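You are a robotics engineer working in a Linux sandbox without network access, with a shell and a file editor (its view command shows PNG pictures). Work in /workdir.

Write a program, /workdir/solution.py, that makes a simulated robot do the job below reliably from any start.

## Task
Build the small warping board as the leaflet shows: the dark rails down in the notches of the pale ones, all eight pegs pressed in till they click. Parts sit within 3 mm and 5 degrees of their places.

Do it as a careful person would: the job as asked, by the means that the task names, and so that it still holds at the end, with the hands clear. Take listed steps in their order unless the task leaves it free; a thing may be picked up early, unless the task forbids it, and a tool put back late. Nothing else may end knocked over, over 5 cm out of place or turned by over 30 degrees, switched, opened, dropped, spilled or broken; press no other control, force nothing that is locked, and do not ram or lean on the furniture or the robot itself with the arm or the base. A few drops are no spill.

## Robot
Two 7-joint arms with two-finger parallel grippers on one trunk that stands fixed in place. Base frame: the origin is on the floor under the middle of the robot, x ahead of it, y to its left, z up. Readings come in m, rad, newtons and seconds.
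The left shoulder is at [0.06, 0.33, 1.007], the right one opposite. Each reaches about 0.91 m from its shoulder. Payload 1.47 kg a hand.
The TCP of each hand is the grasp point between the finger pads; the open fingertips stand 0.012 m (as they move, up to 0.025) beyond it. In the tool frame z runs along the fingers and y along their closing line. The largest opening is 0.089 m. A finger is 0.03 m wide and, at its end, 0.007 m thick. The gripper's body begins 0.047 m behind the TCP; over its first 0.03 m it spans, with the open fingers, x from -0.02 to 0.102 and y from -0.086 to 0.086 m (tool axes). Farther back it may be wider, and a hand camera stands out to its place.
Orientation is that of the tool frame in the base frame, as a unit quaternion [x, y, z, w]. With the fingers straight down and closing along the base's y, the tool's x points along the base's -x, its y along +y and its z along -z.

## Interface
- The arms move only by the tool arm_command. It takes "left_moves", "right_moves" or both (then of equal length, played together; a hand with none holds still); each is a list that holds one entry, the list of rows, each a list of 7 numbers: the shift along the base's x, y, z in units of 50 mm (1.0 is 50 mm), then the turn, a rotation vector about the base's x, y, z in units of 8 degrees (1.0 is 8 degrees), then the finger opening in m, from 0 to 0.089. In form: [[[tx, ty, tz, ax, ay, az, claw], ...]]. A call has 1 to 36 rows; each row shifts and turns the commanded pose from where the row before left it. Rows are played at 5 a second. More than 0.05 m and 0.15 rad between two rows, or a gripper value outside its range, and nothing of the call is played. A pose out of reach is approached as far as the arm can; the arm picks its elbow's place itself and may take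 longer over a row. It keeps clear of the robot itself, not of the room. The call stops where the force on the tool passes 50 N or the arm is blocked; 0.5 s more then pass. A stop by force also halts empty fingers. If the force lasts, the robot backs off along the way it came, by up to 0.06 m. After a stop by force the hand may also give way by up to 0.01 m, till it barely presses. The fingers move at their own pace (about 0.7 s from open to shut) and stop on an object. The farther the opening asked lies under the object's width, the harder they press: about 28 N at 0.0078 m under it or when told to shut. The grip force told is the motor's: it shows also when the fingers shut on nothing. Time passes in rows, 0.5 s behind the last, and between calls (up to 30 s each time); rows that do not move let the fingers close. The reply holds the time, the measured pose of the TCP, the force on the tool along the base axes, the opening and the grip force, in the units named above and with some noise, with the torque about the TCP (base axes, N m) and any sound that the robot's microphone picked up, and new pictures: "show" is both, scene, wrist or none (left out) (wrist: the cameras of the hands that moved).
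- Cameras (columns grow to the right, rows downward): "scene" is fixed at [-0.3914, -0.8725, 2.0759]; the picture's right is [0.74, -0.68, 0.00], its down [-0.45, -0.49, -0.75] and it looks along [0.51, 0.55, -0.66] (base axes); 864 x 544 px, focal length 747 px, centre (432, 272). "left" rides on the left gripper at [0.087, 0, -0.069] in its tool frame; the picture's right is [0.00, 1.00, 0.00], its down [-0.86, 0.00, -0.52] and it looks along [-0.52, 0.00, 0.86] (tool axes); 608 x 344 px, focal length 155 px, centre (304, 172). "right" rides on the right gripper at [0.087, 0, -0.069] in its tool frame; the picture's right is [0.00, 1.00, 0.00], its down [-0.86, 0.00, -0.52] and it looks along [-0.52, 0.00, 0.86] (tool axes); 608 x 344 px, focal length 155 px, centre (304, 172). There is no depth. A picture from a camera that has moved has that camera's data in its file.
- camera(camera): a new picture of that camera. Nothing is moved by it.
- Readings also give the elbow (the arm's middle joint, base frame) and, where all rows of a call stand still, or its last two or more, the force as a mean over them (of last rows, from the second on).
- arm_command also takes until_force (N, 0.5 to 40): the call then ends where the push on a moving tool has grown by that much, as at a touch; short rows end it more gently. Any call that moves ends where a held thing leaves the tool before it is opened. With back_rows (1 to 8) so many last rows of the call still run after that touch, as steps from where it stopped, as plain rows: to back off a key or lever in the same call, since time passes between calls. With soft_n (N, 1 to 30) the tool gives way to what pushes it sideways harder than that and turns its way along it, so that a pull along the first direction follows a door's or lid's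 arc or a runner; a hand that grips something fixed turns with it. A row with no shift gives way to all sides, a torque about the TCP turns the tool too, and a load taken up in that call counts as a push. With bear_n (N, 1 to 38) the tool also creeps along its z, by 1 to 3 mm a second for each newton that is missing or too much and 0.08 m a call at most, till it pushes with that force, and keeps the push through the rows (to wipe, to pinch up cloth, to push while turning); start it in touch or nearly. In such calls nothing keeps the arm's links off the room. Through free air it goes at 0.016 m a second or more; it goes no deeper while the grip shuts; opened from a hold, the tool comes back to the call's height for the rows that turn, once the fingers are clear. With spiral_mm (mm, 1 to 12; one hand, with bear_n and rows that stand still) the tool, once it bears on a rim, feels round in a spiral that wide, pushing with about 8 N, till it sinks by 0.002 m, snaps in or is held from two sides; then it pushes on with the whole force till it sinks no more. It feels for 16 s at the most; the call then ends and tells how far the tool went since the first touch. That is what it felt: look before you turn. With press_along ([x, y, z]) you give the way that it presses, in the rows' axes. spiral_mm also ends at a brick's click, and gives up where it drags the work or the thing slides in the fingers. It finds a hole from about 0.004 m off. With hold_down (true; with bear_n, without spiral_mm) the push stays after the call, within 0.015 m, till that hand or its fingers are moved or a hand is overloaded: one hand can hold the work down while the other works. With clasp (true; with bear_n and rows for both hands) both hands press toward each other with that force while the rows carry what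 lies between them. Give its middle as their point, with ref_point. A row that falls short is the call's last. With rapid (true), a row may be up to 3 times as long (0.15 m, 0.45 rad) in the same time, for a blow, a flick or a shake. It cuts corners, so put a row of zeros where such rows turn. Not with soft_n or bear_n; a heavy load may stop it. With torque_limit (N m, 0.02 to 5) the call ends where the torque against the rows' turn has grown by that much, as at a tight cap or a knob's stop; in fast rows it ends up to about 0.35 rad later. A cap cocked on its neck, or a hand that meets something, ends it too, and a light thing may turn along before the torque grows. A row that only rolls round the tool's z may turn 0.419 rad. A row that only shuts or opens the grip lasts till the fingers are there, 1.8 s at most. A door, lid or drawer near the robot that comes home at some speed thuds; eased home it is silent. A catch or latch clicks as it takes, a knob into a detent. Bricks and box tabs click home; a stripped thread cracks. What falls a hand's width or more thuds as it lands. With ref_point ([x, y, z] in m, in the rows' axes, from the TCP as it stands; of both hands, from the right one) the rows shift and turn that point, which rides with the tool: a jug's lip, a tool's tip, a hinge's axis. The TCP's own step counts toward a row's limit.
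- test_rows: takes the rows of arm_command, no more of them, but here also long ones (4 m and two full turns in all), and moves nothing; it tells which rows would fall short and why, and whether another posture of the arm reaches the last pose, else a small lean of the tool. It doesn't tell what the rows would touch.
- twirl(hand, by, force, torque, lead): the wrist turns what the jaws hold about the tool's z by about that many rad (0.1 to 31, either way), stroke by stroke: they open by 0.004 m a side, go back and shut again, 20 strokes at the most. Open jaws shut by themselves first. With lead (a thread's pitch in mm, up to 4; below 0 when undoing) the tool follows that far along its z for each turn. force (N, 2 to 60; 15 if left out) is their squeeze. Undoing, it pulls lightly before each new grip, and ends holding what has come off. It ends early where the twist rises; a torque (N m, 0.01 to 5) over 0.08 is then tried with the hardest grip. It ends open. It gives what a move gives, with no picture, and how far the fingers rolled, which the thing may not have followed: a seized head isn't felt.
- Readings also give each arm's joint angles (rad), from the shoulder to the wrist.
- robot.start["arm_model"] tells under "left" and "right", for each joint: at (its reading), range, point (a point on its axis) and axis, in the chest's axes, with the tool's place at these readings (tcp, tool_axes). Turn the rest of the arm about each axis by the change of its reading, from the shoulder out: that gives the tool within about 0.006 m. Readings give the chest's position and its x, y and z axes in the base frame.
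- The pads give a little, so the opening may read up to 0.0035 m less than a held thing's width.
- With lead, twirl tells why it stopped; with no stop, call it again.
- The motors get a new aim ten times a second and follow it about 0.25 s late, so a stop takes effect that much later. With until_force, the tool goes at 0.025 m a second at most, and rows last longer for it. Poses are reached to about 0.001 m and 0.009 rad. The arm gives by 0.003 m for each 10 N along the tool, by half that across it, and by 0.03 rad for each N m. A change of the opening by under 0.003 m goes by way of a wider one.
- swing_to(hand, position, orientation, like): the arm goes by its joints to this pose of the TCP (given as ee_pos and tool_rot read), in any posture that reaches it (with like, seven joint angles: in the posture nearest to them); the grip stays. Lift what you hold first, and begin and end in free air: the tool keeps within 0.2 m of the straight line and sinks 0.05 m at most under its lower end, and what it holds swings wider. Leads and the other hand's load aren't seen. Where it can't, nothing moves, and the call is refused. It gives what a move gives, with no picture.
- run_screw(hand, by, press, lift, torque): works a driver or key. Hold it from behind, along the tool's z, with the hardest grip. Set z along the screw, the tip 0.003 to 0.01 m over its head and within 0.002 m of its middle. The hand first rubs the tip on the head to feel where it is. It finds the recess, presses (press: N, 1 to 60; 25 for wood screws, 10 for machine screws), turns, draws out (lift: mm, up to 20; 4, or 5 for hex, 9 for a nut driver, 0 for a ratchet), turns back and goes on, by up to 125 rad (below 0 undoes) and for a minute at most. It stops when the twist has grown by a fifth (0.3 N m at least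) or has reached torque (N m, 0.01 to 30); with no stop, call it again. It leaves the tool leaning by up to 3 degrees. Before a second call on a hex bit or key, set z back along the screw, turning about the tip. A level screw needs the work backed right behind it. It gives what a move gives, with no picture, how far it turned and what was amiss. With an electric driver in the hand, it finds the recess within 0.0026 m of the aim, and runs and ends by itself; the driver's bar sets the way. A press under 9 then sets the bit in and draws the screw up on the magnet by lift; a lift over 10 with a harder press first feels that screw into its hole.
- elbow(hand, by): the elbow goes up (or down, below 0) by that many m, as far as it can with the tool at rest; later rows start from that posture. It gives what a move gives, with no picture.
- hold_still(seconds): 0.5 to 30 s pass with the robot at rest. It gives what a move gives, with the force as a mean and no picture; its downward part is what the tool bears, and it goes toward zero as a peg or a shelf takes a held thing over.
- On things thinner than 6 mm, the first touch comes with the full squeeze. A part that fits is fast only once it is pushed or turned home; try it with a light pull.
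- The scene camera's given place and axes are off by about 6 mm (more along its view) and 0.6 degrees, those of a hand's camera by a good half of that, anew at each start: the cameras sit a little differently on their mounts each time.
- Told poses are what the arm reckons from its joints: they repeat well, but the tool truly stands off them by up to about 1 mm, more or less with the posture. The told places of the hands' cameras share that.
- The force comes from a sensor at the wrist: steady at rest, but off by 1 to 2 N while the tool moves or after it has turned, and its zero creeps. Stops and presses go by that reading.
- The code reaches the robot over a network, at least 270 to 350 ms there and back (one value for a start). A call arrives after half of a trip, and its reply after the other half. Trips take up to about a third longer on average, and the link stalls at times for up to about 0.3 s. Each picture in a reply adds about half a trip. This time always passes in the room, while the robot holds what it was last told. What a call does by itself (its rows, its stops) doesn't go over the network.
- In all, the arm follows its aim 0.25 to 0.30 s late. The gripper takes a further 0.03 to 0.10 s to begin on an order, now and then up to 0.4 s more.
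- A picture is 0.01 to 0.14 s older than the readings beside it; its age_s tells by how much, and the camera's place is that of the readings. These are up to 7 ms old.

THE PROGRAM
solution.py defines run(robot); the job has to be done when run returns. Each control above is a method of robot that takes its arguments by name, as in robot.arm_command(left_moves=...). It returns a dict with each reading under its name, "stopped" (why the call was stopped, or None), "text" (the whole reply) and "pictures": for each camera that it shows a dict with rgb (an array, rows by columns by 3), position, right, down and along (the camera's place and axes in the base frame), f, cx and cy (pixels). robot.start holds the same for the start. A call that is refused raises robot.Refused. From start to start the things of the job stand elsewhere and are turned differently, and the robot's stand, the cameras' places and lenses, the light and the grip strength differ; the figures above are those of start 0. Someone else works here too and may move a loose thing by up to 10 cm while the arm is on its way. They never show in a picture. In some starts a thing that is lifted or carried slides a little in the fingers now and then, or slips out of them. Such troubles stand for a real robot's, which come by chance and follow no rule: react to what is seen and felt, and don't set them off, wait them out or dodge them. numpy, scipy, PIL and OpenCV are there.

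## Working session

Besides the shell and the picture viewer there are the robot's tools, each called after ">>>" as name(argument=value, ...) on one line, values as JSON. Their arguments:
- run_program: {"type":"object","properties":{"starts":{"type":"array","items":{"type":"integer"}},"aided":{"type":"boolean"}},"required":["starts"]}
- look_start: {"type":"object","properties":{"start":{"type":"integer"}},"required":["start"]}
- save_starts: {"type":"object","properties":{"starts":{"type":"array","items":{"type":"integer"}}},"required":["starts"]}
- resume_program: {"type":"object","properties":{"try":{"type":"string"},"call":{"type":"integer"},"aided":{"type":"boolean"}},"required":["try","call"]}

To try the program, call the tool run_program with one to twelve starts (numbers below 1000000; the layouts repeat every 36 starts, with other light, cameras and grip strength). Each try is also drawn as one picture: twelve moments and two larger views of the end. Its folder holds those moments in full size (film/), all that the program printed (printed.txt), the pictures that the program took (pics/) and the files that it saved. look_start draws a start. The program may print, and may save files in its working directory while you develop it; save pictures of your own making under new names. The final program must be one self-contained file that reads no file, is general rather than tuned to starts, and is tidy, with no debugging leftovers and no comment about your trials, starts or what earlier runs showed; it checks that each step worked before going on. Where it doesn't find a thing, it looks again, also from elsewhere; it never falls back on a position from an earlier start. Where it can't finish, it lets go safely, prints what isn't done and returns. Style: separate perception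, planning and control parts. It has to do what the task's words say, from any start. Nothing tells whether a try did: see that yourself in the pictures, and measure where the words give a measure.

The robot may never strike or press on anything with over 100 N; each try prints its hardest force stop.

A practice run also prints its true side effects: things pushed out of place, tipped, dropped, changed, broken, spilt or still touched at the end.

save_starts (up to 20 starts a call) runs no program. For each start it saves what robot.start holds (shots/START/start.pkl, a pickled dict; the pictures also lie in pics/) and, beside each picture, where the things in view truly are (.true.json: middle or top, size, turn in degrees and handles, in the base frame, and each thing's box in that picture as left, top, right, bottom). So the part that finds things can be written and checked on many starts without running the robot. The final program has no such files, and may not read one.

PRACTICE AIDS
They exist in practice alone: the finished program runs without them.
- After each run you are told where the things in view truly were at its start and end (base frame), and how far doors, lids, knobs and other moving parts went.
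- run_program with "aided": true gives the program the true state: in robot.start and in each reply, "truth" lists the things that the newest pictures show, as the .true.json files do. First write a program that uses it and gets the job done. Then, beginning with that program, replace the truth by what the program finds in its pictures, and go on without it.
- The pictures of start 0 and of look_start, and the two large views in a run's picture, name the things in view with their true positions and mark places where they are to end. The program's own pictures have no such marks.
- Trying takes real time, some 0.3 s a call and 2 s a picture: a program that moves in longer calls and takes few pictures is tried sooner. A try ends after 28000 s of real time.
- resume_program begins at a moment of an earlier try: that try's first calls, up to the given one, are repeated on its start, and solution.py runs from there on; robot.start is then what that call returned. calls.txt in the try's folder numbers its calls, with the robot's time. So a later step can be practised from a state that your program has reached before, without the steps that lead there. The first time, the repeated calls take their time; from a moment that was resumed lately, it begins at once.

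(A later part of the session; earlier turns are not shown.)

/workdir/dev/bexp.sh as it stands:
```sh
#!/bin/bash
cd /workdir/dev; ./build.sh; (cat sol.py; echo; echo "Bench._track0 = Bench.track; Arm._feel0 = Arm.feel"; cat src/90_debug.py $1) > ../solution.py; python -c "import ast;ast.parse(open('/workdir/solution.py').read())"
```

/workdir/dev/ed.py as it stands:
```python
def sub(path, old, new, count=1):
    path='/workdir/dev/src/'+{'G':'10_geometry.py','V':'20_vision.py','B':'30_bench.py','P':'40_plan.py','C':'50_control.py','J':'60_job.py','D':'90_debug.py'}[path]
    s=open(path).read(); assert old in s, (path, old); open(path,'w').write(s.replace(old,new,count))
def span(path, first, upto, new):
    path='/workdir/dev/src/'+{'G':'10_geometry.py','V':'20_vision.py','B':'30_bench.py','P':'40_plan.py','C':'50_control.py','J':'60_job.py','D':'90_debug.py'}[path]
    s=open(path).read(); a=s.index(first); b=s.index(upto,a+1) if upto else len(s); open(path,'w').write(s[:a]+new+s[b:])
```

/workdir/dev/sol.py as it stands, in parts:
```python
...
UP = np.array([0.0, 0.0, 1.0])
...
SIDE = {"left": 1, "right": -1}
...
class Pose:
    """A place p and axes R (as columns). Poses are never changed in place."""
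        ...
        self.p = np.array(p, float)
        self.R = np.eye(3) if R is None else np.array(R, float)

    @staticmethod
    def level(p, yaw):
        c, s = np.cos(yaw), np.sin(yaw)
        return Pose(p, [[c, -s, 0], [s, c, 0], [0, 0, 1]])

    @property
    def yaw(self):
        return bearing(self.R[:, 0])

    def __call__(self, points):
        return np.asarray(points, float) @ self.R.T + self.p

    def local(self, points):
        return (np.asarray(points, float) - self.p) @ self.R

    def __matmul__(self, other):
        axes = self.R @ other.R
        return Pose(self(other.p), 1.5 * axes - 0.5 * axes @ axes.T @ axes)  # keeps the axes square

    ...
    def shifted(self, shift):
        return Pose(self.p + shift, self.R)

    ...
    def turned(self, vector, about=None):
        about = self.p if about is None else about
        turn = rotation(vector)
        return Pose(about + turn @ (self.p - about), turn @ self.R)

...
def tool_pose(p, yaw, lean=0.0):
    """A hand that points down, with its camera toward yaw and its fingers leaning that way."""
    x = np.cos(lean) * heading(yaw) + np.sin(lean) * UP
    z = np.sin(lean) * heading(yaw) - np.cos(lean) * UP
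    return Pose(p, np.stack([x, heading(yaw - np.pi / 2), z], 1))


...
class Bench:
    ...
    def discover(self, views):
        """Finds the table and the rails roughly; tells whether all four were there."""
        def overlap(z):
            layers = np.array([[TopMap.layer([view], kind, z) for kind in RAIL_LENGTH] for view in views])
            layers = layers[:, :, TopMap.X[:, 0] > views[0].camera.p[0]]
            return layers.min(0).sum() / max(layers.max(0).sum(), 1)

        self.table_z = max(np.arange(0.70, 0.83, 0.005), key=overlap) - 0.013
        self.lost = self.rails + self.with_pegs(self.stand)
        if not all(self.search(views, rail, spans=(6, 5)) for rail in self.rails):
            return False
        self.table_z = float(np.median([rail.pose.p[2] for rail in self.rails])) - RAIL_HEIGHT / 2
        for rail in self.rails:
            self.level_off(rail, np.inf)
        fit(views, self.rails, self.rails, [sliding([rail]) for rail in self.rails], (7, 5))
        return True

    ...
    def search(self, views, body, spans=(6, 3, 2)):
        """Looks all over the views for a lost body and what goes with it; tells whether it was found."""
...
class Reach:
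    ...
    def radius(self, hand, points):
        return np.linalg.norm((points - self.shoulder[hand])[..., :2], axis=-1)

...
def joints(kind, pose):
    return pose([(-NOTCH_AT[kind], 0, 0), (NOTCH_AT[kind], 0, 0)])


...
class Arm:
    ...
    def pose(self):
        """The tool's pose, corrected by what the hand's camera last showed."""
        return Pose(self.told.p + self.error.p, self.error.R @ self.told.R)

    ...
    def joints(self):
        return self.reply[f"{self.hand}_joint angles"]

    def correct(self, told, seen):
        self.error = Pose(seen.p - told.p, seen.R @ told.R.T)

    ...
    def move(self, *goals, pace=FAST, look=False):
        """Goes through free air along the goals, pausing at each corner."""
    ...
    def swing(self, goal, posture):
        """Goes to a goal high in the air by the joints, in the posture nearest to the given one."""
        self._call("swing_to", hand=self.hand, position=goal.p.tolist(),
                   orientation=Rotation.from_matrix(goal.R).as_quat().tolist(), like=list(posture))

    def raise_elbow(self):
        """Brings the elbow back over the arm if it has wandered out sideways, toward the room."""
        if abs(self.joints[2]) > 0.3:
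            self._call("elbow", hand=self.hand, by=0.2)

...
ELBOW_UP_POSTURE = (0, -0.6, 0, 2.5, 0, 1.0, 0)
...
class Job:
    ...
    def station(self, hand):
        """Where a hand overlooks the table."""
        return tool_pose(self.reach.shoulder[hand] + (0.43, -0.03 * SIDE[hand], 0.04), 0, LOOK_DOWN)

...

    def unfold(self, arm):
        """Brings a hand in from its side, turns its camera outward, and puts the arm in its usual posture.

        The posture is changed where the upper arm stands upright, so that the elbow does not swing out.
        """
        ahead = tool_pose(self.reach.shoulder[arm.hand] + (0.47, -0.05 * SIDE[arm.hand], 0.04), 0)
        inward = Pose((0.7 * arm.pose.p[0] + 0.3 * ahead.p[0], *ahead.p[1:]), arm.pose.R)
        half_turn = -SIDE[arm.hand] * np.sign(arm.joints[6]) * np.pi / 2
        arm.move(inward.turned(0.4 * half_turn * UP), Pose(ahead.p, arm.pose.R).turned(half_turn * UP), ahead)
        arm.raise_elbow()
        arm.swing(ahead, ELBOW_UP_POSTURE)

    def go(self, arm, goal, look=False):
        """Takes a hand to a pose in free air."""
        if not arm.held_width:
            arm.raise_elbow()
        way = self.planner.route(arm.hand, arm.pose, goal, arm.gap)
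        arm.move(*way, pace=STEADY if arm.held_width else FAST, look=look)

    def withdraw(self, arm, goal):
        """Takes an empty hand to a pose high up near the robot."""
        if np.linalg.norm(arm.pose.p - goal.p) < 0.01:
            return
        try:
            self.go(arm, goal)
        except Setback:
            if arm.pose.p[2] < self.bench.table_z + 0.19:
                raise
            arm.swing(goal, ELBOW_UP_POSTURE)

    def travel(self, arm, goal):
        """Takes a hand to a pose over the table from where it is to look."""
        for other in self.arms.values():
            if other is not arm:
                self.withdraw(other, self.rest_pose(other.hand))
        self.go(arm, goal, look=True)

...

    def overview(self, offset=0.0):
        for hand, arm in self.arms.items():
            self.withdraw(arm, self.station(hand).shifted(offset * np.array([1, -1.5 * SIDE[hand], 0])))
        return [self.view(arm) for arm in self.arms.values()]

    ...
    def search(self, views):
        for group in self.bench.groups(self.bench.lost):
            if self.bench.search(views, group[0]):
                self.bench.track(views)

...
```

```bash
cd /workdir/dev && cat > e.py <<'EOF'
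from ed import *
sub('B', '''        if not all(self.search(views, rail, spans=(6, 5)) for rail in self.rails):
''', '''        choices = [views] + [[view] for view in views]
        if not all(any(self.search(chosen, rail, spans=(6, 5)) for chosen in choices) for rail in self.rails):
''')
span('J', "    def unfold(", "    def go(", '''    def ahead(self, hand):
        """Where the upper arm stands upright, so that the arm can change its posture without swinging out."""
        return tool_pose(self.reach.shoulder[hand] + (0.47, -0.05 * SIDE[hand], 0.04), 0)

    def unfold(self, arm):
        """Brings a hand in from its side, turns its camera outward, and puts the arm in its usual posture."""
        ahead = self.ahead(arm.hand)
        inward = Pose((0.7 * arm.pose.p[0] + 0.3 * ahead.p[0], *ahead.p[1:]), arm.pose.R)
        half_turn = -SIDE[arm.hand] * np.sign(arm.joints[6]) * np.pi / 2
        arm.move(inward.turned(0.4 * half_turn * UP), Pose(ahead.p, arm.pose.R).turned(half_turn * UP), ahead)
        arm.raise_elbow()
        arm.swing(ahead, ELBOW_UP_POSTURE)

''')
sub('J', '''        try:
            self.go(arm, goal)
        except Setback:''', '''        try:
            self.go(arm, goal)
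            if arm.is_twisted:
                self.go(arm, self.ahead(arm.hand))
                arm.swing(self.ahead(arm.hand), ELBOW_UP_POSTURE)
                self.go(arm, goal)
        except Setback:''')
sub('J', '''    def overview(self, offset=0.0):
        for hand, arm in self.arms.items():
            self.withdraw(arm, self.station(hand).shifted(offset * np.array([1, -1.5 * SIDE[hand], 0])))
''', '''    def overview(self, offset=0.0):
        self.withdraw_both(offset)
''')
sub('J', '''    def travel(''', '''    def withdraw_both(self, offset=0.0):
        """Takes the hands to their stations, the one that is farther out first."""
        for arm in sorted(self.arms.values(), key=lambda arm: -self.reach.radius(arm.hand, arm.pose.p)):
            self.withdraw(arm, self.station(arm.hand).shifted(offset * np.array([1, -1.5 * SIDE[arm.hand], 0])))

    def travel(''')
sub('J', '''                for hand, arm in self.arms.items():
                    self.withdraw(arm, self.station(hand))
''', '''                self.withdraw_both()
''')
sub('C', '''    def correct(''', '''    @property
    def is_twisted(self):
        """Whether the upper arm or the forearm has rolled over, which brings joints near their limits."""
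        return abs(self.joints[2]) > 1.5 or abs(self.joints[4]) > 2

    def correct(''')
EOF
python e.py; ./bexp.sh exp3.py; cat replay.py | head -40; export OMP_NUM_THREADS=1; TAIL=12 python replay.py 017_start14 2>&1 | cut -c1-160 | head -30
```

```text
# replays a recorded run offline and draws the fits:  replay.py RUN [call numbers...]
import sys,pickle,importlib.util,os,numpy as np,cv2
from mont import mont
def module(path):
    sp=importlib.util.spec_from_file_location('S',path); S=importlib.util.module_from_spec(sp); sp.loader.exec_module(S); return S
class End(BaseException): pass
class Fake:
    class Refused(Exception): pass
    def __init__(s,rec,last=None): s.rec=rec; s.i=0; s.start={**rec[0][2],'replay':True}; s.last=last or len(rec)-1
    def __getattr__(s,n):
        def call(**kw):
            s.i+=1
            if s.i>s.last: raise End()
            r=s.rec[s.i][2]; return {**r,'pictures':dict(r['pictures'])}
        return call
def draw(S,view,scene,k=3):
    im=cv2.resize(np.clip(view.image*200,0,255).astype('u1')[...,::-1],None,fx=k,fy=k,interpolation=cv2.INTER_CUBIC)
    for b in scene:
        m=S.match_edges(view,b,scene,2)
        if m is None or not len(m.points): continue
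        P,e,_=S.misfits(m); px=view.project(P)[0]
        for p,f,ee in zip(px,m.found,e):
            cv2.circle(im,tuple(int(v) for v in np.round(((p+.5)*k-.5)*16)),16,(0,255,0) if f and abs(ee)<.8 else (255,0,255) if f else (255,0,0),-1,cv2.LINE_AA,4)
    return im
def run(folder,calls,code=None,crop=(150,20,460,260),k=2,cols=2,quiet=False):
    code=code or (folder+'/solution.py' if os.path.exists(folder+'/solution.py') else '/workdir/solution.py')
    S=module(code); rec=pickle.load(open(folder+'/rec.pkl','rb')); F=Fake(rec,max(calls) if calls else None); ims=[]
    def after(b,r,c,views,*a,**kw):
        if F.i in calls:
            for v in views:
                im=draw(S,v,b.bodies,k)[crop[1]*k:crop[3]*k,crop[0]*k:crop[2]*k].copy(); cv2.putText(im,str(F.i),(5,20),0,.7,(0,0,255),2); ims.append(im)
    S._wrap(S.Bench,'track',None,after)
    try: S.run(F)
    except End: pass
    if ims: mont(ims,'/workdir/dev/a.png',cols)
    return S
if __name__=='__main__':
    S=run('/workdir/runs/'+sys.argv[1],[int(a) for a in sys.argv[2:]],os.environ.get('CODE'),**eval(os.environ.get('OPT','{}')))
    print('\n'.join(l[:200] for l in S._LOG[-int(os.environ.get('TAIL',3)):]))
Taking stock: not all of the rails are to be seen.
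Taking stock: a pale rail is not where it was.
CRASH RuntimeError: end of experiment
[340 674.2]   probe 1 miss [ 0.1 -0.2 -0.1] [ 0.1 -0.4  0. ] F [ 0.2  0.1 -0.8]
[341 675.8]   probe 1 miss [-0.7  0.2 -0.4] [ 0.1 -0.4  0. ] F [ 0.5 -0.2 -0.9]
[342 677.4]   probe 1 miss [ 0.  -0.1  0.1] [ 0.1 -0.4  0. ] F [ 0.3  0.2 -1.1]
[343 679.0]   probe 1 miss [-0.6 -0.3  0.1] [ 0.1 -0.4 -0. ] F [ 0.8  0.1 -0.8]
[344 681.4]   push off [ 0.1 -0.2  0.4] z 768.2 F [0.4 0.4 0.3]
[344 681.4] SEAT True
[344 681.4] RESULT True misses 1 time 44 -1.0 -0.9 -0.7 -0.8 -1.0 -1.2 -0.9 -0.9 -0.9 -1.1 -1.1 -1.1 -0.9 1.1 !-1.1 -1.1 -1.1 -1.2 -1.2 -0.8 -1.0 -1.1 -0.7
[347 685.6]   level_off dark [-0.1  1.2]
[347 685.6]   track 0.3s pa93/156 pa79/185 da92/166 da99/154 st100/76 pe100/8 pe100/9 pe90/20 pe100/14 pe69/44 pe89/39 gone 
[347 685.6]   pales: shear -0.74 spacing 0.17 0.42
[347 685.6] next_step 0.2s Insert(peg[665.7 236.1 746.2]ax[ 0.  0. 10.] left [ 1.  -1.2 80.8]y131l15 Hole(dark[650.5 -94.4 749.2]y1.8 -0.0720 0))
[347 685.6] Traceback (most recent call last):
  File "/workdir/runs/017_start14/solution.py", line 1907, in run
    try: _run(_Proxy(robot))
         ~~~~^^^^^^^^^^^^^^^
  File "/workdir/runs/017_sta
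```

>>> run_program(starts=[12,15,16,17,19,20], aided=true)

```text
start 12: the program ran to its end; ended at 695 s after 342 calls; force stops 0; side effects: none; picture: runs/018_start12/film.png
truly, at the start (base frame, m): long pale rail middle [0.683, -0.003, 0.75], turned -84.0 degrees; long pale rail middle [0.834, 0.036, 0.75], turned -89.0 degrees; short dark rail middle [0.727, -0.214, 0.75], turned -7.0 degrees; short dark rail middle [0.802, -0.319, 0.75], turned -10.0 degrees; board peg middle [0.599, 0.362, 0.793], turned -148.0 degrees; board peg middle [0.625, 0.32, 0.793], turned -148.0 degrees; board peg middle [0.651, 0.277, 0.793], turned -148.0 degrees; board peg middle [0.678, 0.234, 0.793], turned -148.0 degrees; board peg middle [0.65, 0.394, 0.793], turned -148.0 degrees; board peg middle [0.676, 0.351, 0.793], turned -148.0 degrees; board peg middle [0.703, 0.308, 0.793], turned -148.0 degrees; board peg middle [0.729, 0.266, 0.793], turned -148.0 degrees; door lever middle [0.389, 0.772, 1.021], turned to -0.0 degrees (shut 0.0, open 40.0); door middle [0.1, 0.772, 0.999], turned to 0.0 degrees (shut 0.0, open 100.0)
truly, at the end (base frame, m): long pale rail middle [0.591, 0.044, 0.75], turned -91.0 degrees; long pale rail middle [0.735, 0.042, 0.75], turned -91.0 degrees; short dark rail middle [0.661, -0.071, 0.75], turned -1.0 degrees; short dark rail middle [0.664, 0.157, 0.75], turned -1.0 degrees; board peg middle [0.599, 0.362, 0.793], turned -148.0 degrees; board peg middle [0.625, 0.32, 0.793], turned -148.0 degrees; board peg middle [0.651, 0.277, 0.793], turned -148.0 degrees; board peg middle [0.678, 0.234, 0.793], turned -148.0 degrees; board peg middle [0.65, 0.394, 0.793], turned -148.0 degrees; board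 peg middle [0.676, 0.351, 0.793], turned -148.0 degrees; board peg middle [0.703, 0.308, 0.793], turned -148.0 degrees; board peg middle [0.729, 0.266, 0.793], turned -148.0 degrees; peg stand middle [0.664, 0.314, 0.752], turned -58.0 degrees; leaflet middle [0.986, 0.237, 0.873], turned -90.0 degrees
truly, parts that move: door lever turns from 0 (shut) to 40 (open) degrees: -0 at the start, -0 to -0 on the way, -0 at the end; door turns from 0 (shut) to 100 (open) degrees: 0 at the start, 0 to 0 on the way, 0 at the end
CRASH RuntimeError: end of experiment

start 15: the program ran to its end; ended at 684 s after 345 calls; force stops 0; side effects: none; picture: runs/018_start15/film.png
truly, at the start (base frame, m): long pale rail middle [0.589, 0.02, 0.75], turned -109.0 degrees; long pale rail middle [0.747, -0.022, 0.75], turned -109.0 degrees; short dark rail middle [0.755, -0.243, 0.75], turned -22.0 degrees; short dark rail middle [0.654, -0.372, 0.75], turned -20.0 degrees; board peg middle [0.564, 0.394, 0.793], turned -160.0 degrees; board peg middle [0.581, 0.347, 0.793], turned -160.0 degrees; board peg middle [0.598, 0.3, 0.793], turned -160.0 degrees; board peg middle [0.615, 0.253, 0.793], turned -160.0 degrees; board peg middle [0.62, 0.415, 0.793], turned -160.0 degrees; board peg middle [0.637, 0.368, 0.793], turned -160.0 degrees; board peg middle [0.654, 0.321, 0.793], turned -160.0 degrees; board peg middle [0.671, 0.274, 0.793], turned -160.0 degrees; door lever middle [0.339, 0.722, 1.021], turned to -0.0 degrees (shut 0.0, open 40.0); door middle [0.05, 0.722, 0.999], turned to 0.0 degrees (shut 0.0, open 100.0)
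truly, at the end (base frame, m): long pale rail middle [0.579, 0.033, 0.75], turned -89.0 degrees; long pale rail middle [0.723, 0.036, 0.75], turned -89.0 degrees; short dark rail middle [0.653, -0.08, 0.75], turned 1.0 degrees; short dark rail middle [0.648, 0.148, 0.75], turned 1.0 degrees; board peg middle [0.564, 0.394, 0.793], turned -160.0 degrees; board peg middle [0.581, 0.347, 0.793], turned -160.0 degrees; board peg middle [0.598, 0.3, 0.793], turned -160.0 degrees; board peg middle [0.615, 0.253, 0.793], turned -160.0 degrees; board peg middle [0.62, 0.415, 0.793], turned -160.0 degrees; board peg middle [0.637, 0.368, 0.793], turned -160.0 degrees; board peg middle [0.654, 0.321, 0.793], turned -160.0 degrees; board peg middle [0.671, 0.274, 0.793], turned -160.0 degrees; peg stand middle [0.618, 0.334, 0.752], turned -70.0 degrees; leaflet middle [0.936, 0.187, 0.873], turned -90.0 degrees; door lever middle [0.339, 0.722, 1.021], turned to -0.0 degrees (shut 0.0, open 40.0)
truly, parts that move: door lever turns from 0 (shut) to 40 (open) degrees: -0 at the start, -0 to -0 on the way, -0 at the end; door turns from 0 (shut) to 100 (open) degrees: 0 at the start, 0 to 0 on the way, 0 at the end
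CRASH RuntimeError: end of experiment

start 16: the program ran to its end; ended at 709 s after 346 calls; force stops 0; side effects: none; picture: runs/018_start16/film.png
truly, at the start (base frame, m): long pale rail middle [0.58, 0.043, 0.75], turned -87.0 degrees; long pale rail middle [0.728, 0.035, 0.75], turned 110.0 degrees; short dark rail middle [0.766, -0.223, 0.75], turned -10.0 degrees; short dark rail middle [0.616, -0.319, 0.75], turned 166.0 degrees; board peg middle [0.634, 0.438, 0.793], turned 164.0 degrees; board peg middle [0.62, 0.39, 0.793], turned 164.0 degrees; board peg middle [0.606, 0.342, 0.793], turned 164.0 degrees; board peg middle [0.592, 0.294, 0.793], turned 164.0 degrees; board peg middle [0.692, 0.421, 0.793], turned 164.0 degrees; board peg middle [0.677, 0.373, 0.793], turned 164.0 degrees; board peg middle [0.663, 0.325, 0.793], turned 164.0 degrees; board peg middle [0.649, 0.277, 0.793], turned 164.0 degrees; door lever middle [0.339, 0.772, 1.021], turned to -0.0 degrees (shut 0.0, open 40.0); door middle [0.05, 0.772, 0.999], turned to 0.0 degrees (shut 0.0, open 100.0)
truly, at the end (base frame, m): long pale rail middle [0.581, 0.037, 0.75], turned -87.0 degrees; long pale rail middle [0.725, 0.045, 0.75], turned 93.0 degrees; short dark rail middle [0.658, -0.073, 0.75], turned 3.0 degrees; short dark rail middle [0.647, 0.155, 0.75], turned -177.0 degrees; board peg middle [0.634, 0.438, 0.793], turned 164.0 degrees; board peg middle [0.62, 0.39, 0.793], turned 164.0 degrees; board peg middle [0.606, 0.342, 0.793], turned 164.0 degrees; board peg middle [0.592, 0.294, 0.793], turned 164.0 degrees; board peg middle [0.692, 0.421, 0.793], turned 164.0 degrees; board peg middle [0.677, 0.373, 0.793], turned 164.0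 degrees; board peg middle [0.663, 0.325, 0.793], turned 164.0 degrees; board peg middle [0.649, 0.277, 0.793], turned 164.0 degrees; peg stand middle [0.642, 0.358, 0.752], turned -106.0 degrees; leaflet middle [0.935, 0.233, 0.873], turned -90.0 degrees
truly, parts that move: door lever turns from 0 (shut) to 40 (open) degrees: -0 at the start, -0 to -0 on the way, -0 at the end; door turns from 0 (shut) to 100 (open) degrees: 0 at the start, 0 to 0 on the way, 0 at the end
Taking stock: a pale rail is not where it was.
Taking stock: a part slipped out of the left hand.
CRASH RuntimeError: end of experiment

start 17: the program ran to its end; ended at 714 s after 344 calls; force stops 0; side effects: none; picture: runs/018_start17/film.png
truly, at the start (base frame, m): long pale rail middle [0.6, -0.143, 0.75], turned -103.0 degrees; long pale rail middle [0.703, -0.112, 0.75], turned 87.0 degrees; short dark rail middle [0.787, -0.374, 0.75], turned 13.0 degrees; short dark rail middle [0.677, -0.465, 0.75], turned 172.0 degrees; board peg middle [0.628, 0.242, 0.793], turned -161.0 degrees; board peg middle [0.644, 0.194, 0.793], turned -161.0 degrees; board peg middle [0.66, 0.147, 0.793], turned -161.0 degrees; board peg middle [0.676, 0.1, 0.793], turned -161.0 degrees; board peg middle [0.685, 0.261, 0.793], turned -161.0 degrees; board peg middle [0.701, 0.214, 0.793], turned -161.0 degrees; board peg middle [0.717, 0.166, 0.793], turned -161.0 degrees; board peg middle [0.733, 0.119, 0.793], turned -161.0 degrees; door lever middle [0.339, 0.622, 1.021], turned to -0.0 degrees (shut 0.0, open 40.0); door middle [0.05, 0.622, 0.999], turned to 0.0 degrees (shut 0.0, open 100.0)
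truly, at the end (base frame, m): long pale rail middle [0.561, -0.107, 0.75], turned -92.0 degrees; long pale rail middle [0.705, -0.111, 0.75], turned 88.0 degrees; short dark rail middle [0.636, 0.005, 0.75], turned -2.0 degrees; short dark rail middle [0.629, -0.223, 0.75], turned 178.0 degrees; board peg middle [0.628, 0.242, 0.793], turned -161.0 degrees; board peg middle [0.644, 0.194, 0.793], turned -161.0 degrees; board peg middle [0.66, 0.147, 0.793], turned -161.0 degrees; board peg middle [0.676, 0.1, 0.793], turned -161.0 degrees; board peg middle [0.685, 0.261, 0.793], turned -161.0 degrees; board peg middle [0.701, 0.214, 0.793], turned -161.0 degrees; board peg middle [0.717, 0.166, 0.793], turned -161.0 degrees; board peg middle [0.733, 0.119, 0.793], turned -161.0 degrees; peg stand middle [0.68, 0.18, 0.752], turned -71.0 degrees; leaflet middle [0.926, 0.078, 0.873], turned -91.0 degrees; door middle [0.05, 0.622, 0.999], turned to 0.0 degrees (shut 0.0, open 100.0)
truly, parts that move: door lever turns from 0 (shut) to 40 (open) degrees: -0 at the start, -0 to -0 on the way, -0 at the end; door turns from 0 (shut) to 100 (open) degrees: 0 at the start, 0 to 0 on the way, 0 at the end
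CRASH RuntimeError: end of experiment

start 19: the program ran to its end; ended at 665 s after 328 calls; force stops 0; side effects: none; picture: runs/018_start19/film.png
truly, at the start (base frame, m): long pale rail middle [0.562, -0.007, 0.75], turned -92.0 degrees; long pale rail middle [0.751, 0.028, 0.75], turned -74.0 degrees; short dark rail middle [0.636, -0.155, 0.75], turned -92.0 degrees; short dark rail middle [0.633, -0.304, 0.75], turned 1.0 degrees; board peg middle [0.723, 0.443, 0.793], turned 153.0 degrees; board peg middle [0.7, 0.399, 0.793], turned 153.0 degrees; board peg middle [0.678, 0.355, 0.793], turned 153.0 degrees; board peg middle [0.655, 0.31, 0.793], turned 153.0 degrees; board peg middle [0.777, 0.416, 0.793], turned 153.0 degrees; board peg middle [0.754, 0.371, 0.793], turned 153.0 degrees; board peg middle [0.731, 0.327, 0.793], turned 153.0 degrees; board peg middle [0.708, 0.283, 0.793], turned 153.0 degrees; door lever middle [0.339, 0.772, 1.021], turned to -0.0 degrees (shut 0.0, open 40.0); door middle [0.05, 0.772, 0.999], turned to 0.0 degrees (shut 0.0, open 100.0)
truly, at the end (base frame, m): long pale rail middle [0.564, -0.006, 0.75], turned -91.0 degrees; long pale rail middle [0.708, -0.009, 0.75], turned -91.0 degrees; short dark rail middle [0.634, -0.121, 0.75], turned -1.0 degrees; short dark rail middle [0.639, 0.106, 0.75], turned -1.0 degrees; board peg middle [0.723, 0.443, 0.793], turned 153.0 degrees; board peg middle [0.7, 0.399, 0.793], turned 153.0 degrees; board peg middle [0.678, 0.355, 0.793], turned 153.0 degrees; board peg middle [0.655, 0.31, 0.793], turned 153.0 degrees; board peg middle [0.777, 0.416, 0.793], turned 153.0 degrees; board peg middle [0.754, 0.371, 0.793], turned 153.0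 degrees; board peg middle [0.731, 0.327, 0.793], turned 153.0 degrees; board peg middle [0.708, 0.283, 0.793], turned 153.0 degrees; peg stand middle [0.716, 0.363, 0.752], turned -117.0 degrees; leaflet middle [0.936, 0.237, 0.873], turned -90.0 degrees
truly, parts that move: door lever turns from 0 (shut) to 40 (open) degrees: -0 at the start, -0 to -0 on the way, -0 at the end; door turns from 0 (shut) to 100 (open) degrees: 0 at the start, 0 to 0 on the way, 0 at the end
Taking stock: a pale rail is not where it was.
Taking stock: a pale rail is not where it was.
CRASH RuntimeError: end of experiment

start 20: the program ran to its end; ended at 800 s after 386 calls; force stops 0; side effects: sb short1 is still touched; picture: runs/018_start20/film.png
truly, at the start (base frame, m): long pale rail middle [0.531, 0.043, 0.75], turned 93.0 degrees; long pale rail middle [0.679, 0.033, 0.75], turned -62.0 degrees; short dark rail middle [0.663, -0.186, 0.75], turned -2.0 degrees; short dark rail middle [0.66, -0.269, 0.75], turned 11.0 degrees; board peg middle [0.619, 0.446, 0.793], turned 180.0 degrees; board peg middle [0.619, 0.396, 0.793], turned 180.0 degrees; board peg middle [0.618, 0.346, 0.793], turned 180.0 degrees; board peg middle [0.618, 0.296, 0.793], turned 180.0 degrees; board peg middle [0.679, 0.445, 0.793], turned 180.0 degrees; board peg middle [0.679, 0.395, 0.793], turned 180.0 degrees; board peg middle [0.678, 0.345, 0.793], turned 180.0 degrees; board peg middle [0.678, 0.295, 0.793], turned 180.0 degrees; door lever middle [0.339, 0.822, 1.021], turned to -0.0 degrees (shut 0.0, open 40.0); door middle [0.05, 0.822, 0.999], turned to 0.0 degrees (shut 0.0, open 100.0)
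truly, at the end (base frame, m): long pale rail middle [0.579, 0.101, 0.75], turned 90.0 degrees; long pale rail middle [0.723, 0.102, 0.75], turned -90.0 degrees; short dark rail middle [0.651, -0.013, 0.75], turned 0.0 degrees; short dark rail middle [0.645, -0.099, 0.75], turned 0.0 degrees; board peg middle [0.619, 0.446, 0.793], turned 180.0 degrees; board peg middle [0.619, 0.396, 0.793], turned 180.0 degrees; board peg middle [0.618, 0.346, 0.793], turned 180.0 degrees; board peg middle [0.618, 0.296, 0.793], turned 180.0 degrees; board peg middle [0.679, 0.445, 0.793], turned 180.0 degrees; board peg middle [0.679, 0.395, 0.793], turned 180.0 degrees; board peg middle [0.678, 0.345, 0.793], turned 180.0 degrees; board peg middle [0.678, 0.295, 0.793], turned 180.0 degrees; peg stand middle [0.648, 0.37, 0.752], turned -90.0 degrees; leaflet middle [0.89, 0.248, 0.873], turned -93.0 degrees
truly, parts that move: door lever turns from 0 (shut) to 40 (open) degrees: -0 at the start, -0 to -0 on the way, -0 at the end; door turns from 0 (shut) to 100 (open) degrees: 0 at the start, 0 to 0 on the way, 0 at the end
Taking stock: a pale rail is not where it was.
CRASH RuntimeError: time cap
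```

```bash
cd /workdir/runs && for s in 018*; do echo == $s $(grep -h "RESULT" $s/log.txt | awk '{print substr($4,1,1) $6}');  grep -h "SETBACK" $s/log.txt | cut -c1-80 | head -5; done
```

```text
== 018_start12 T0 T6 T6 T4 T3 T1 T1 T0
== 018_start15 T3 T2 T4 T5 T0 T2 T6 T12
== 018_start16 T1 T1 T2 T1 T12 T6 T1 T8
[28 90.8] SETBACK a pale rail is not where it was
[38 117.4] SETBACK a part slipped out of the left hand
== 018_start17 T4 T5 T1 T6 T4 T0 T11 T8
== 018_start19 T4 T4 T9 T1 T2 T0 T1 T0
[30 93.8] SETBACK a pale rail is not where it was
[52 148.6] SETBACK a pale rail is not where it was
== 018_start20 T7 T8 T1 T5
[41 121.7] SETBACK a pale rail is not where it was
```

```bash
cd /workdir/dev; ls; wc -l src/*; cat build.sh; cat lg.sh; cat f.sh; ls ../runs | tail -20
```

```text
a.png
bexp.sh
build.sh
common.py
e.py
ed.py
elb.py
exp1.py
exp2.py
exp3.py
f.sh
lg.sh
m1.png
mont.py
multi.py
replay.py
sol.py
src
t_cal.py
t_cal2.py
t_fing.py
t_fuzz.py
t_plan.py
x1.py
x2.py
x3.py
x4.py
x5.py
x6.py
x7.py
x8.py
x9.py
xlib.py
   14 src/00_head.py
  167 src/10_geometry.py
  356 src/20_vision.py
  251 src/30_bench.py
  532 src/40_plan.py
  152 src/50_control.py
  373 src/60_job.py
   85 src/90_debug.py
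 1930 total
#!/bin/bash
# concatenates the sources; "dbg" appends the recorder
cd /workdir/dev
cat src/[0-8]*.py > sol.py
if [ "$1" == "dbg" ]; then cat sol.py src/90_debug.py > ../solution.py; elif [ "$1" == "final" ]; then cp sol.py ../solution.py; fi
#!/bin/bash
# short log:  lg.sh GLOB
for f in /workdir/runs/$1/log.txt; do echo "== $(basename $(dirname $f)) $(tail -1 $f | cut -d' ' -f1,2) snaps $(grep -c 'heard snap' $f) steps $(grep -c next_step $f) $(grep ' table ' $f | tail -1 | cut -d' ' -f4)"; grep -h "SETBACK\|SEAT False\|STOPPED\|Error\|heard\|out of reach" $f | grep -v "heard snap$" | cut -c1-150; done
#!/bin/bash
cut -c1-${W:-200} /workdir/runs/$1/log.txt | grep -v "${X:-elbow}" | awk -v a=$2 -v b=$3 '{n=substr($1,2)+0} n>=a&&n<=b'
014_start6
014_start8
014_start9
015_start4
015_start8
015_start9
016_start12
016_start13
016_start4
016_start9
017_start12
017_start13
017_start14
017_start9
018_start12
018_start15
018_start16
018_start17
018_start19
018_start20
```

```bash
cd /workdir/dev; cat src/00_head.py src/10_geometry.py src/30_bench.py
```

```text
"""Builds the small warping board: two pale rails, two dark rails, eight pegs.

The file has five parts: geometry, perception, planning, control, and the job
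that ties them together. Lengths are in metres and angles in radians.
"""
import contextlib
import itertools
from collections import namedtuple

import cv2
import numpy as np
from scipy.optimize import linear_sum_assignment
from scipy.spatial.transform import Rotation

# =============================================================================
# Geometry: poses and the shapes of the kit
# =============================================================================

UP = np.array([0.0, 0.0, 1.0])
DEG = np.pi / 180
SIDE = {"left": 1, "right": -1}
WIDEST_OPENING = 0.089

NAMES = {"pale": "pale rail", "dark": "dark rail", "peg": "peg", "stand": "peg stand"}
RAIL_WIDTH, RAIL_HEIGHT, NOTCH_WIDTH, HOLE_RADIUS = 0.036, 0.020, 0.0368, 0.0057
RAIL_LENGTH = {"pale": 0.300, "dark": 0.216}
NOTCH_AT = {"pale": 0.114, "dark": 0.072}
INNER_HOLE_AT = 0.038
PEG_LENGTH, PEG_RADIUS, TENON_LENGTH, TENON_RADIUS = 0.093, 0.0085, 0.018, 0.0053
STAND_SIZE = np.array([0.200, 0.100, 0.025])
STAND_SOCKETS = [(x, y) for x in (-0.075, -0.025, 0.025, 0.075) for y in (-0.03, 0.03)]

# A peg's frame lies at its tip, with z toward its head: (radius, from z, to z).
PEG_CYLINDERS = [(TENON_RADIUS, 0.0025, TENON_LENGTH), (PEG_RADIUS, TENON_LENGTH, PEG_LENGTH)]


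def unit(v):
    return v / np.maximum(np.linalg.norm(v, axis=-1, keepdims=True), 1e-12)


def heading(angle):
    return np.array([np.cos(angle), np.sin(angle), 0.0])


def bearing(v):
    return float(np.arctan2(v[1], v[0]))


def wrap(angle, period=2 * np.pi):
    return (angle + period / 2) % period - period / 2


def rotation(vector):
    return Rotation.from_rotvec(vector).as_matrix()


def rotation_vector(matrix):
    return Rotation.from_matrix(matrix).as_rotvec()


def ramp(x, zero_at, one_at):
    return np.clip((x - zero_at) / (one_at - zero_at), 0, 1)


class Pose:
    """A place p and axes R (as columns). Poses are never changed in place."""

    def __init__(self, p=(0, 0, 0), R=None):
        self.p = np.array(p, float)
        self.R = np.eye(3) if R is None else np.array(R, float)

    @staticmethod
    def level(p, yaw):
        c, s = np.cos(yaw), np.sin(yaw)
        return Pose(p, [[c, -s, 0], [s, c, 0], [0, 0, 1]])

    @property
    def yaw(self):
        return bearing(self.R[:, 0])

    def __call__(self, points):
        return np.asarray(points, float) @ self.R.T + self.p

    def local(self, points):
        return (np.asarray(points, float) - self.p) @ self.R

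    def __matmul__(self, other):
        axes = self.R @ other.R
        return Pose(self(other.p), 1.5 * axes - 0.5 * axes @ axes.T @ axes)  # keeps the axes square

    def inverse(self):
        return Pose(-self.R.T @ self.p, self.R.T)

    def shifted(self, shift):
        return Pose(self.p + shift, self.R)

    def raised(self, by):
        return self.shifted(by * UP)

    def at_height(self, z):
        return self.raised(z - self.p[2])

    def turned(self, vector, about=None):
        about = self.p if about is None else about
        turn = rotation(vector)
        return Pose(about + turn @ (self.p - about), turn @ self.R)

    def toward(self, other, share):
        turn = rotation_vector(other.R @ self.R.T)
        return self.turned(share * turn).shifted(share * (other.p - self.p))


def tool_pose(p, yaw, lean=0.0):
    """A hand that points down, with its camera toward yaw and its fingers leaning that way."""
    x = np.cos(lean) * heading(yaw) + np.sin(lean) * UP
    z = np.sin(lean) * heading(yaw) - np.cos(lean) * UP
    return Pose(p, np.stack([x, heading(yaw - np.pi / 2), z], 1))


def rail_outline(kind):
    """Corners (x, z) of a rail's side; pale notches open upward, dark ones downward."""
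    end, top = RAIL_LENGTH[kind] / 2, RAIL_HEIGHT / 2
    inner, outer = NOTCH_AT[kind] - NOTCH_WIDTH / 2, NOTCH_AT[kind] + NOTCH_WIDTH / 2
    half = [(end, -top), (end, top), (outer, top), (outer, 0), (inner, 0), (inner, top)]
    corners = np.array(half + [(-x, z) for x, z in reversed(half)])
    return corners * (1, 1 if kind == "pale" else -1)


def rail_boxes(kind):
    """The rail as boxes, each given by two opposite corners."""
    (end, back), (_, face), (outer, _), _, (inner, _) = rail_outline(kind)[:5]
    spans = [(-end, end, back), (-end, -outer, face), (-inner, inner, face), (outer, end, face)]
    return np.array([[(a, -RAIL_WIDTH / 2, 0), (b, RAIL_WIDTH / 2, z)] for a, b, z in spans])


def rail_holes(kind):
    """Middles of the holes' upper rims."""
    top = RAIL_HEIGHT / 2
    holes = [(NOTCH_AT[kind], top)] if kind == "dark" else [(NOTCH_AT[kind], 0), (INNER_HOLE_AT, top)]
    return np.array([(sign * x, 0, z) for x, z in holes for sign in (-1, 1)])


BOXES = {"pale": rail_boxes("pale"), "dark": rail_boxes("dark"),
         "stand": np.array([[-STAND_SIZE / 2, STAND_SIZE / 2]])}
BOUNDS = {kind: np.array([boxes.min((0, 1)), boxes.max((0, 1))]) for kind, boxes in BOXES.items()}
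BOUNDS["peg"] = np.array([(-PEG_RADIUS, -PEG_RADIUS, 0), (PEG_RADIUS, PEG_RADIUS, PEG_LENGTH)])

# Every body seen as a lying bar: a frame at its middle, with x along it (toward a peg's tip) and z up.
BAR = {kind: Pose() for kind in BOXES}
BAR["peg"] = Pose(PEG_LENGTH / 2 * UP, [[0, 0, 1], [0, 1, 0], [-1, 0, 0]])
BAR_SIZE = {kind: np.abs(np.ptp(BOUNDS[kind], axis=0) @ BAR[kind].R) for kind in BAR}


class Body:
    """A rail ("pale", "dark"), the "stand", or a "peg", which may stand in one of those."""

    def __init__(self, kind, pose, holder=None):
        self.kind, self.pose, self.holder = kind, pose, holder

    def corners(self):
        return self.pose(list(itertools.product(*BOUNDS[self.kind].T)))

    @property
    def bar(self):
        return self.pose @ BAR[self.kind]


def lying_pose(kind, point, yaw, support_z):
    """The pose of a body that lies level on a support, with its middle over the point."""
    return Pose.level((*point[:2], support_z + BAR_SIZE[kind][2] / 2), yaw) @ BAR[kind].inverse()


class Hole(namedtuple("Hole", "holder x y")):
    """A place for a peg in a rail or in the stand."""

    @property
    def seat(self):
        """Where the tip of a peg is when it is home."""
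        return self.holder.pose((self.x, self.y, BOUNDS[self.holder.kind][1, 2] - TENON_LENGTH))


Load = namedtuple("Load", "hand body pose origin")  # pose: in the tool's frame; origin: the body as it lay
Area = namedtuple("Area", "pose half_size")  # a rectangle on the table
CONFIRMED = 0.5  # share of a body's edges that have to agree with a picture
PAD_MIDDLE = np.array([0, 0, 0.006])


class Bench:
    """What is known of the table and the things on it."""

    def __init__(self):
        self.calibration = {hand: Calibration() for hand in SIDE}
        self.table_z = 0.75
        self.table_limits = None
        self.leaflet = None
        self.rails = [Body(kind, Pose()) for kind in ("pale", "pale", "dark", "dark")]
        self.stand = Body("stand", Pose())
        self.sockets = [Hole(self.stand, x, y) for x, y in STAND_SOCKETS]
        self.holes = [Hole(rail, sign * (NOTCH_AT["dark"] if rail.kind == "dark" else INNER_HOLE_AT), 0)
                      for rail in reversed(self.rails) for sign in (-1, 1)]
        self.pegs = [Body("peg", Pose(socket.seat), self.stand) for socket in self.sockets]
        self.frame = []  # the rails that are joined to each other
        self.fastened = []  # the pegs that have clicked
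        self.lost = []  # the things whose places are not known
        self.load = None

    @property
    def bodies(self):
        return [body for body in self.rails + [self.stand] + self.pegs if body not in self.lost]

    @property
    def resting(self):
        return [body for body in self.bodies if not (self.load and self.load.body is body)]

    @property
    def rail_z(self):
        return self.table_z + RAIL_HEIGHT / 2

    def of_kind(self, kind):
        return [rail for rail in self.rails if rail.kind == kind]

    def with_pegs(self, body):
        return [body] + [peg for peg in self.pegs if peg.holder is body]

    def peg_in(self, hole):
        return next((peg for peg in self.with_pegs(hole.holder)[1:]
                     if np.linalg.norm(peg.pose.p - hole.seat) < 0.015), None)

    def group_of(self, body):
        """The things that move together with the body; the first one bears the others."""
        root = body.holder or body
        return [part for member in (self.frame if root in self.frame else [root]) for part in self.with_pegs(member)]

    def groups(self, bodies):
        return [group for body in bodies if (group := self.group_of(body))[0] is body]

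    def lies_flat(self, body):
        """Whether the body lies level on the table itself."""
        height = body.bar.p[2] - BAR_SIZE[body.kind][2] / 2 - self.table_z
        return np.linalg.norm(body.bar.R[:, 2] - UP) < 1e-4 and abs(height) < 1e-5

    def lose(self, body):
        self.lost += [part for part in self.group_of(body) if part not in self.lost]

    def relocate(self, body, pose):
        motion = pose @ body.pose.inverse()
        for part in self.group_of(body):
            part.pose = motion @ part.pose

    def level_off(self, body, tolerance):
        """Takes a body to lie flat on the table if both its ends are that near to doing so."""
        length, _, height = BAR_SIZE[body.kind]
        ends = body.bar([(-length / 3, 0, 0), (length / 3, 0, 0)])
        if ends[:, 2].max() < self.table_z + height / 2 + tolerance:
            self.relocate(body, lying_pose(body.kind, body.bar.p, body.bar.yaw, self.table_z))

    def view(self, hand, picture, tool):
        return View(hand, picture, tool, self.calibration[hand], self.table_z)

    # ---- first acquaintance -------------------------------------------------

    def discover(self, views):
        """Finds the table and the rails roughly; tells whether all four were there."""
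        def overlap(z):
            layers = np.array([[TopMap.layer([view], kind, z) for kind in RAIL_LENGTH] for view in views])
            layers = layers[:, :, TopMap.X[:, 0] > views[0].camera.p[0]]
            return layers.min(0).sum() / max(layers.max(0).sum(), 1)

        self.table_z = max(np.arange(0.70, 0.83, 0.005), key=overlap) - 0.013
        self.lost = self.rails + self.with_pegs(self.stand)
        choices = [views] + [[view] for view in views]
        if not all(any(self.search(chosen, rail, spans=(6, 5)) for chosen in choices) for rail in self.rails):
            return False
        self.table_z = float(np.median([rail.pose.p[2] for rail in self.rails])) - RAIL_HEIGHT / 2
        for rail in self.rails:
            self.level_off(rail, np.inf)
        fit(views, self.rails, self.rails, [sliding([rail]) for rail in self.rails], (7, 5))
        return True

    def calibrate(self, views):
        """Finds the cameras' errors and the table's height; tells whether all views agree."""
        everything = Freedom([0, 0, 0.01, 0, 0, 0], self.bodies, Pose())
        freedoms = [everything, *(sliding([rail]) for rail in self.rails), *map(arm_play, views)]
        for hand in SIDE:
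            own = [view for view in views if view.hand == hand]
            freedoms += [Freedom([0.003] * 3 + [0.006] * 3, views=own, mount=True), LensFreedom(own)]
        fit(views, self.rails, self.bodies, freedoms, (9, 4, 2, 2))
        self.table_z = self.rails[0].pose.p[2] - RAIL_HEIGHT / 2
        self.calibration.update({view.hand: view.calibration() for view in views})
        checks = [fit([view], self.rails, self.bodies, [], (2,)).values() for view in views]
        return all(sum(a.count for a in check) > 0.6 * sum(a.expected for a in check) for check in checks)

    def measure_surroundings(self, views):
        """Finds the usable part of the table, and the leaflet by its print."""
        corners = np.vstack([body.corners() for body in self.bodies])
        low, high = corners.min(0), corners.max(0)
        xs, ys = TopMap.X[:, 0], TopMap.Y[0]
        known = [self._hidden_cells(view) for view in views]
        top = np.all([(TopMap.layer([view], "table", self.table_z) > 0.3) | hidden
                      for view, hidden in zip(views, known)], 0)
        off_table = top[:, (ys > low[1]) & (ys < high[1])].mean(1) < 0.6
        near = xs[off_table & (xs < low[0] + 0.03)].max(initial=xs[0])
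        off_table = top[(xs > near + 0.01) & (xs < near + 0.08)].mean(0) < 0.5
        right = ys[off_table & (ys < low[1] + 0.03)].max(initial=low[1] - 0.1)
        self.table_limits = np.array([(near, right), (max(high[0], near + 0.35), high[1] + 0.02)])

        view, hidden = max(zip(views, known), key=lambda pair: pair[0].camera.p[1])
        printed = (TopMap.layer([view], "wood", self.table_z) > 0.7) & ~hidden
        printed &= (TopMap.X > near + 0.15) & (TopMap.Y > right + 0.05) & (TopMap.Y < high[1] + 0.15)
        printed = cv2.morphologyEx(printed.astype(np.uint8), cv2.MORPH_OPEN, np.ones((3, 3))) > 0
        if printed.any():
            front = TopMap.X[printed].min()
            span = TopMap.Y[printed & (TopMap.X < front + 0.08)]
            self.leaflet = Area(Pose((front + 0.065, (span.min() + span.max()) / 2, self.table_z)),
                                np.array([0.1, np.ptp(span) / 2 + 0.03]))

    def _hidden_cells(self, view):
        """The cells of the table that the view does not show, or only beside or behind known things."""
        covered = np.zeros(view.image.shape[:2], np.uint8)
        for body in self.bodies:
            cv2.fillConvexPoly(covered, cv2.convexHull(view.project(body.corners())[0].astype(np.int32)), 1)
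        pixels, seen = view.project(np.stack([TopMap.X, TopMap.Y, np.full_like(TopMap.X, self.table_z)], -1))
        return ~seen | (view.sample(cv2.dilate(covered, np.ones((7, 7))), pixels) > 0)

    # ---- keeping track ------------------------------------------------------

    def track(self, views):
        """Refines the poses of the things in the views; gives those seen, and those plainly not in place."""
        before = {body: body.pose for body in self.resting}
        groups = self.groups(self.resting)
        freedoms = [sliding(group) if self.lies_flat(group[0]) else tumbling(group[0]) for group in groups]
        play = 0.00005 if len(self.frame) == 4 else 0.0005
        freedoms += [sliding(self.with_pegs(rail), play, 10 * play) for rail in self.frame]
        carrier = next((view for view in views if self.load and self.load.hand == view.hand), None)
        freedoms += [arm_play(view, [self.load.body] if view is carrier else []) for view in views]
        if carrier:
            self._search_load(carrier)
            freedoms.append(self._play_in_fingers(carrier))
        agreement = fit(views, self.bodies, self.bodies, freedoms)
        agrees = {body: result.share > CONFIRMED and result.count > (10 if body.kind == "peg" else 30)
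                  for body, result in agreement.items()}
        seen = []
        for group in groups:
            distance = min(np.linalg.norm(body.bar.p - views[0].camera.p) for body in group)
            if any(agrees[body] for body in group) and (len(views) > 1 or distance < 0.3):
                self.level_off(group[0], 0.004)
                seen += group
            else:
                for body in group:
                    body.pose = before[body]
        if carrier and agrees[self.load.body]:
            self.load = self.load._replace(pose=carrier.tool.inverse() @ self.load.body.pose)
            seen.append(self.load.body)
        gone = [body for body in self.resting if body.holder is None and agreement[body].expected > 80
                and max(agreement[part].share for part in self.with_pegs(body)) < 0.25]
        return seen, gone

    def _grip_frame(self, view):
        """A frame on the held body's axis between the pads, with x along it and y along the closing line."""
        bar = self.load.body.bar
        across = unit(np.cross(bar.R[:, 0], view.tool.R[:, 1]))
        return Pose(bar(bar.local(view.tool(PAD_MIDDLE)) * (1, 0, 0)),
                    np.stack([bar.R[:, 0], np.cross(across, bar.R[:, 0]), across], 1))

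    def _play_in_fingers(self, view):
        across, tip = (0.0002, 0.015) if self.load.body.kind == "peg" else (0.003, 0.05)
        return Freedom([0.002, 0.0003, across, 0.003, tip, 0.003], [self.load.body], self._grip_frame(view))

    def _search_load(self, view):
        """Puts the held body where it fits the view best, in case it slid in the fingers."""
        body, best = self.load.body, (-np.inf, None)
        expected = body.pose = view.tool @ self.load.pose
        grip = self._grip_frame(view)
        sinks = [0] if body.kind == "peg" else [0, 1]
        for slide in sorted(itertools.product(range(-3, 4), sinks, range(-2, 3)), key=np.linalg.norm):
            body.pose = expected.turned(0.12 * slide[2] * grip.R[:, 1], grip.p)
            body.pose = body.pose.shifted(0.007 * slide[0] * grip.R[:, 0] - 0.006 * slide[1] * UP)
            result = fit([view], [body], self.bodies, [self._play_in_fingers(view)], (9, 4, 2))[body]
            score = result.count * result.share * (1 - 0.07 * np.linalg.norm(slide))
            if score > best[0]:
                best = (score, body.pose)
                if result.share > 0.65 and result.count > 10:
                    break
        body.pose = best[1]

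    # ---- finding things again -----------------------------------------------

    def search(self, views, body, spans=(6, 3, 2)):
        """Looks all over the views for a lost body and what goes with it; tells whether it was found."""
        group, old = self.group_of(body), body.pose
        scene, best = self.bodies + group, (0, old, None)
        for guess, holder in self._guesses(views, body):
            self.relocate(body, guess)
            if holder:
                freedom = Freedom([0, 0, 0.002, 0.03, 0.03, 0], group, guess.raised(TENON_LENGTH / 2))
            else:
                fit(views, group, scene, [sliding(group, 0.02, 0.1)], (8, 4))
                freedom = sliding(group) if len(group) > 1 or body is self.stand else tumbling(body)
            results = fit(views, group, scene, [freedom], spans).values()
            count = sum(result.count for result in results)
            share = sum(r.share * r.expected for r in results) / max(sum(r.expected for r in results), 1)
            if share > CONFIRMED and count > (30 if body.kind == "peg" else 60) and count * share > best[0]:
                best = (count * share, body.pose, holder)
        self.relocate(body, best[1])
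        body.holder = best[2]
        if best[0]:
            self.lost = [part for part in self.lost if part not in group]
        return best[0] > 0

    def _guesses(self, views, body):
        """(pose, holder) wherever the colours suggest that the body may be."""
        kind, (length, width, height) = body.kind, BAR_SIZE[body.kind]
        guesses = []
        for support in self.table_z + np.array([0, 0.011, 0.022] if kind == "peg" else [0]):
            layer = TopMap.layer(views, kind, support + height * {"peg": 0.5, "stand": 1}.get(kind, 0.75))
            if kind == "stand":
                layer = np.minimum(layer + TopMap.layer(views, "peg", support + height), 1)
            for score, x, y, yaw in TopMap.bars(layer, length, width, 4):
                yaw = body.bar.yaw + wrap(yaw - body.bar.yaw, np.pi)
                if score > 0.25:
                    guesses += [(lying_pose(kind, (x, y), yaw + turn, support), None)
                                for turn in ([0, np.pi] if kind == "peg" else [0])]
        twins = [other.bar for other in self.resting if other.kind == kind and other.holder is None]
        guesses = [(pose, None) for pose, _ in guesses
                   if not any(np.abs(twin.local((pose @ BAR[kind])([(-0.04, 0, 0), (0.04, 0, 0)]))[:, :2]
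                                     / (length / 2 + 0.02, 0.012)).max() < 1 for twin in twins)]
        if kind == "peg":
            guesses += [(Pose(hole.seat), hole.holder) for hole in self.sockets + self.holes
                        if hole.holder not in self.lost and not self.peg_in(hole)]
        return guesses
```

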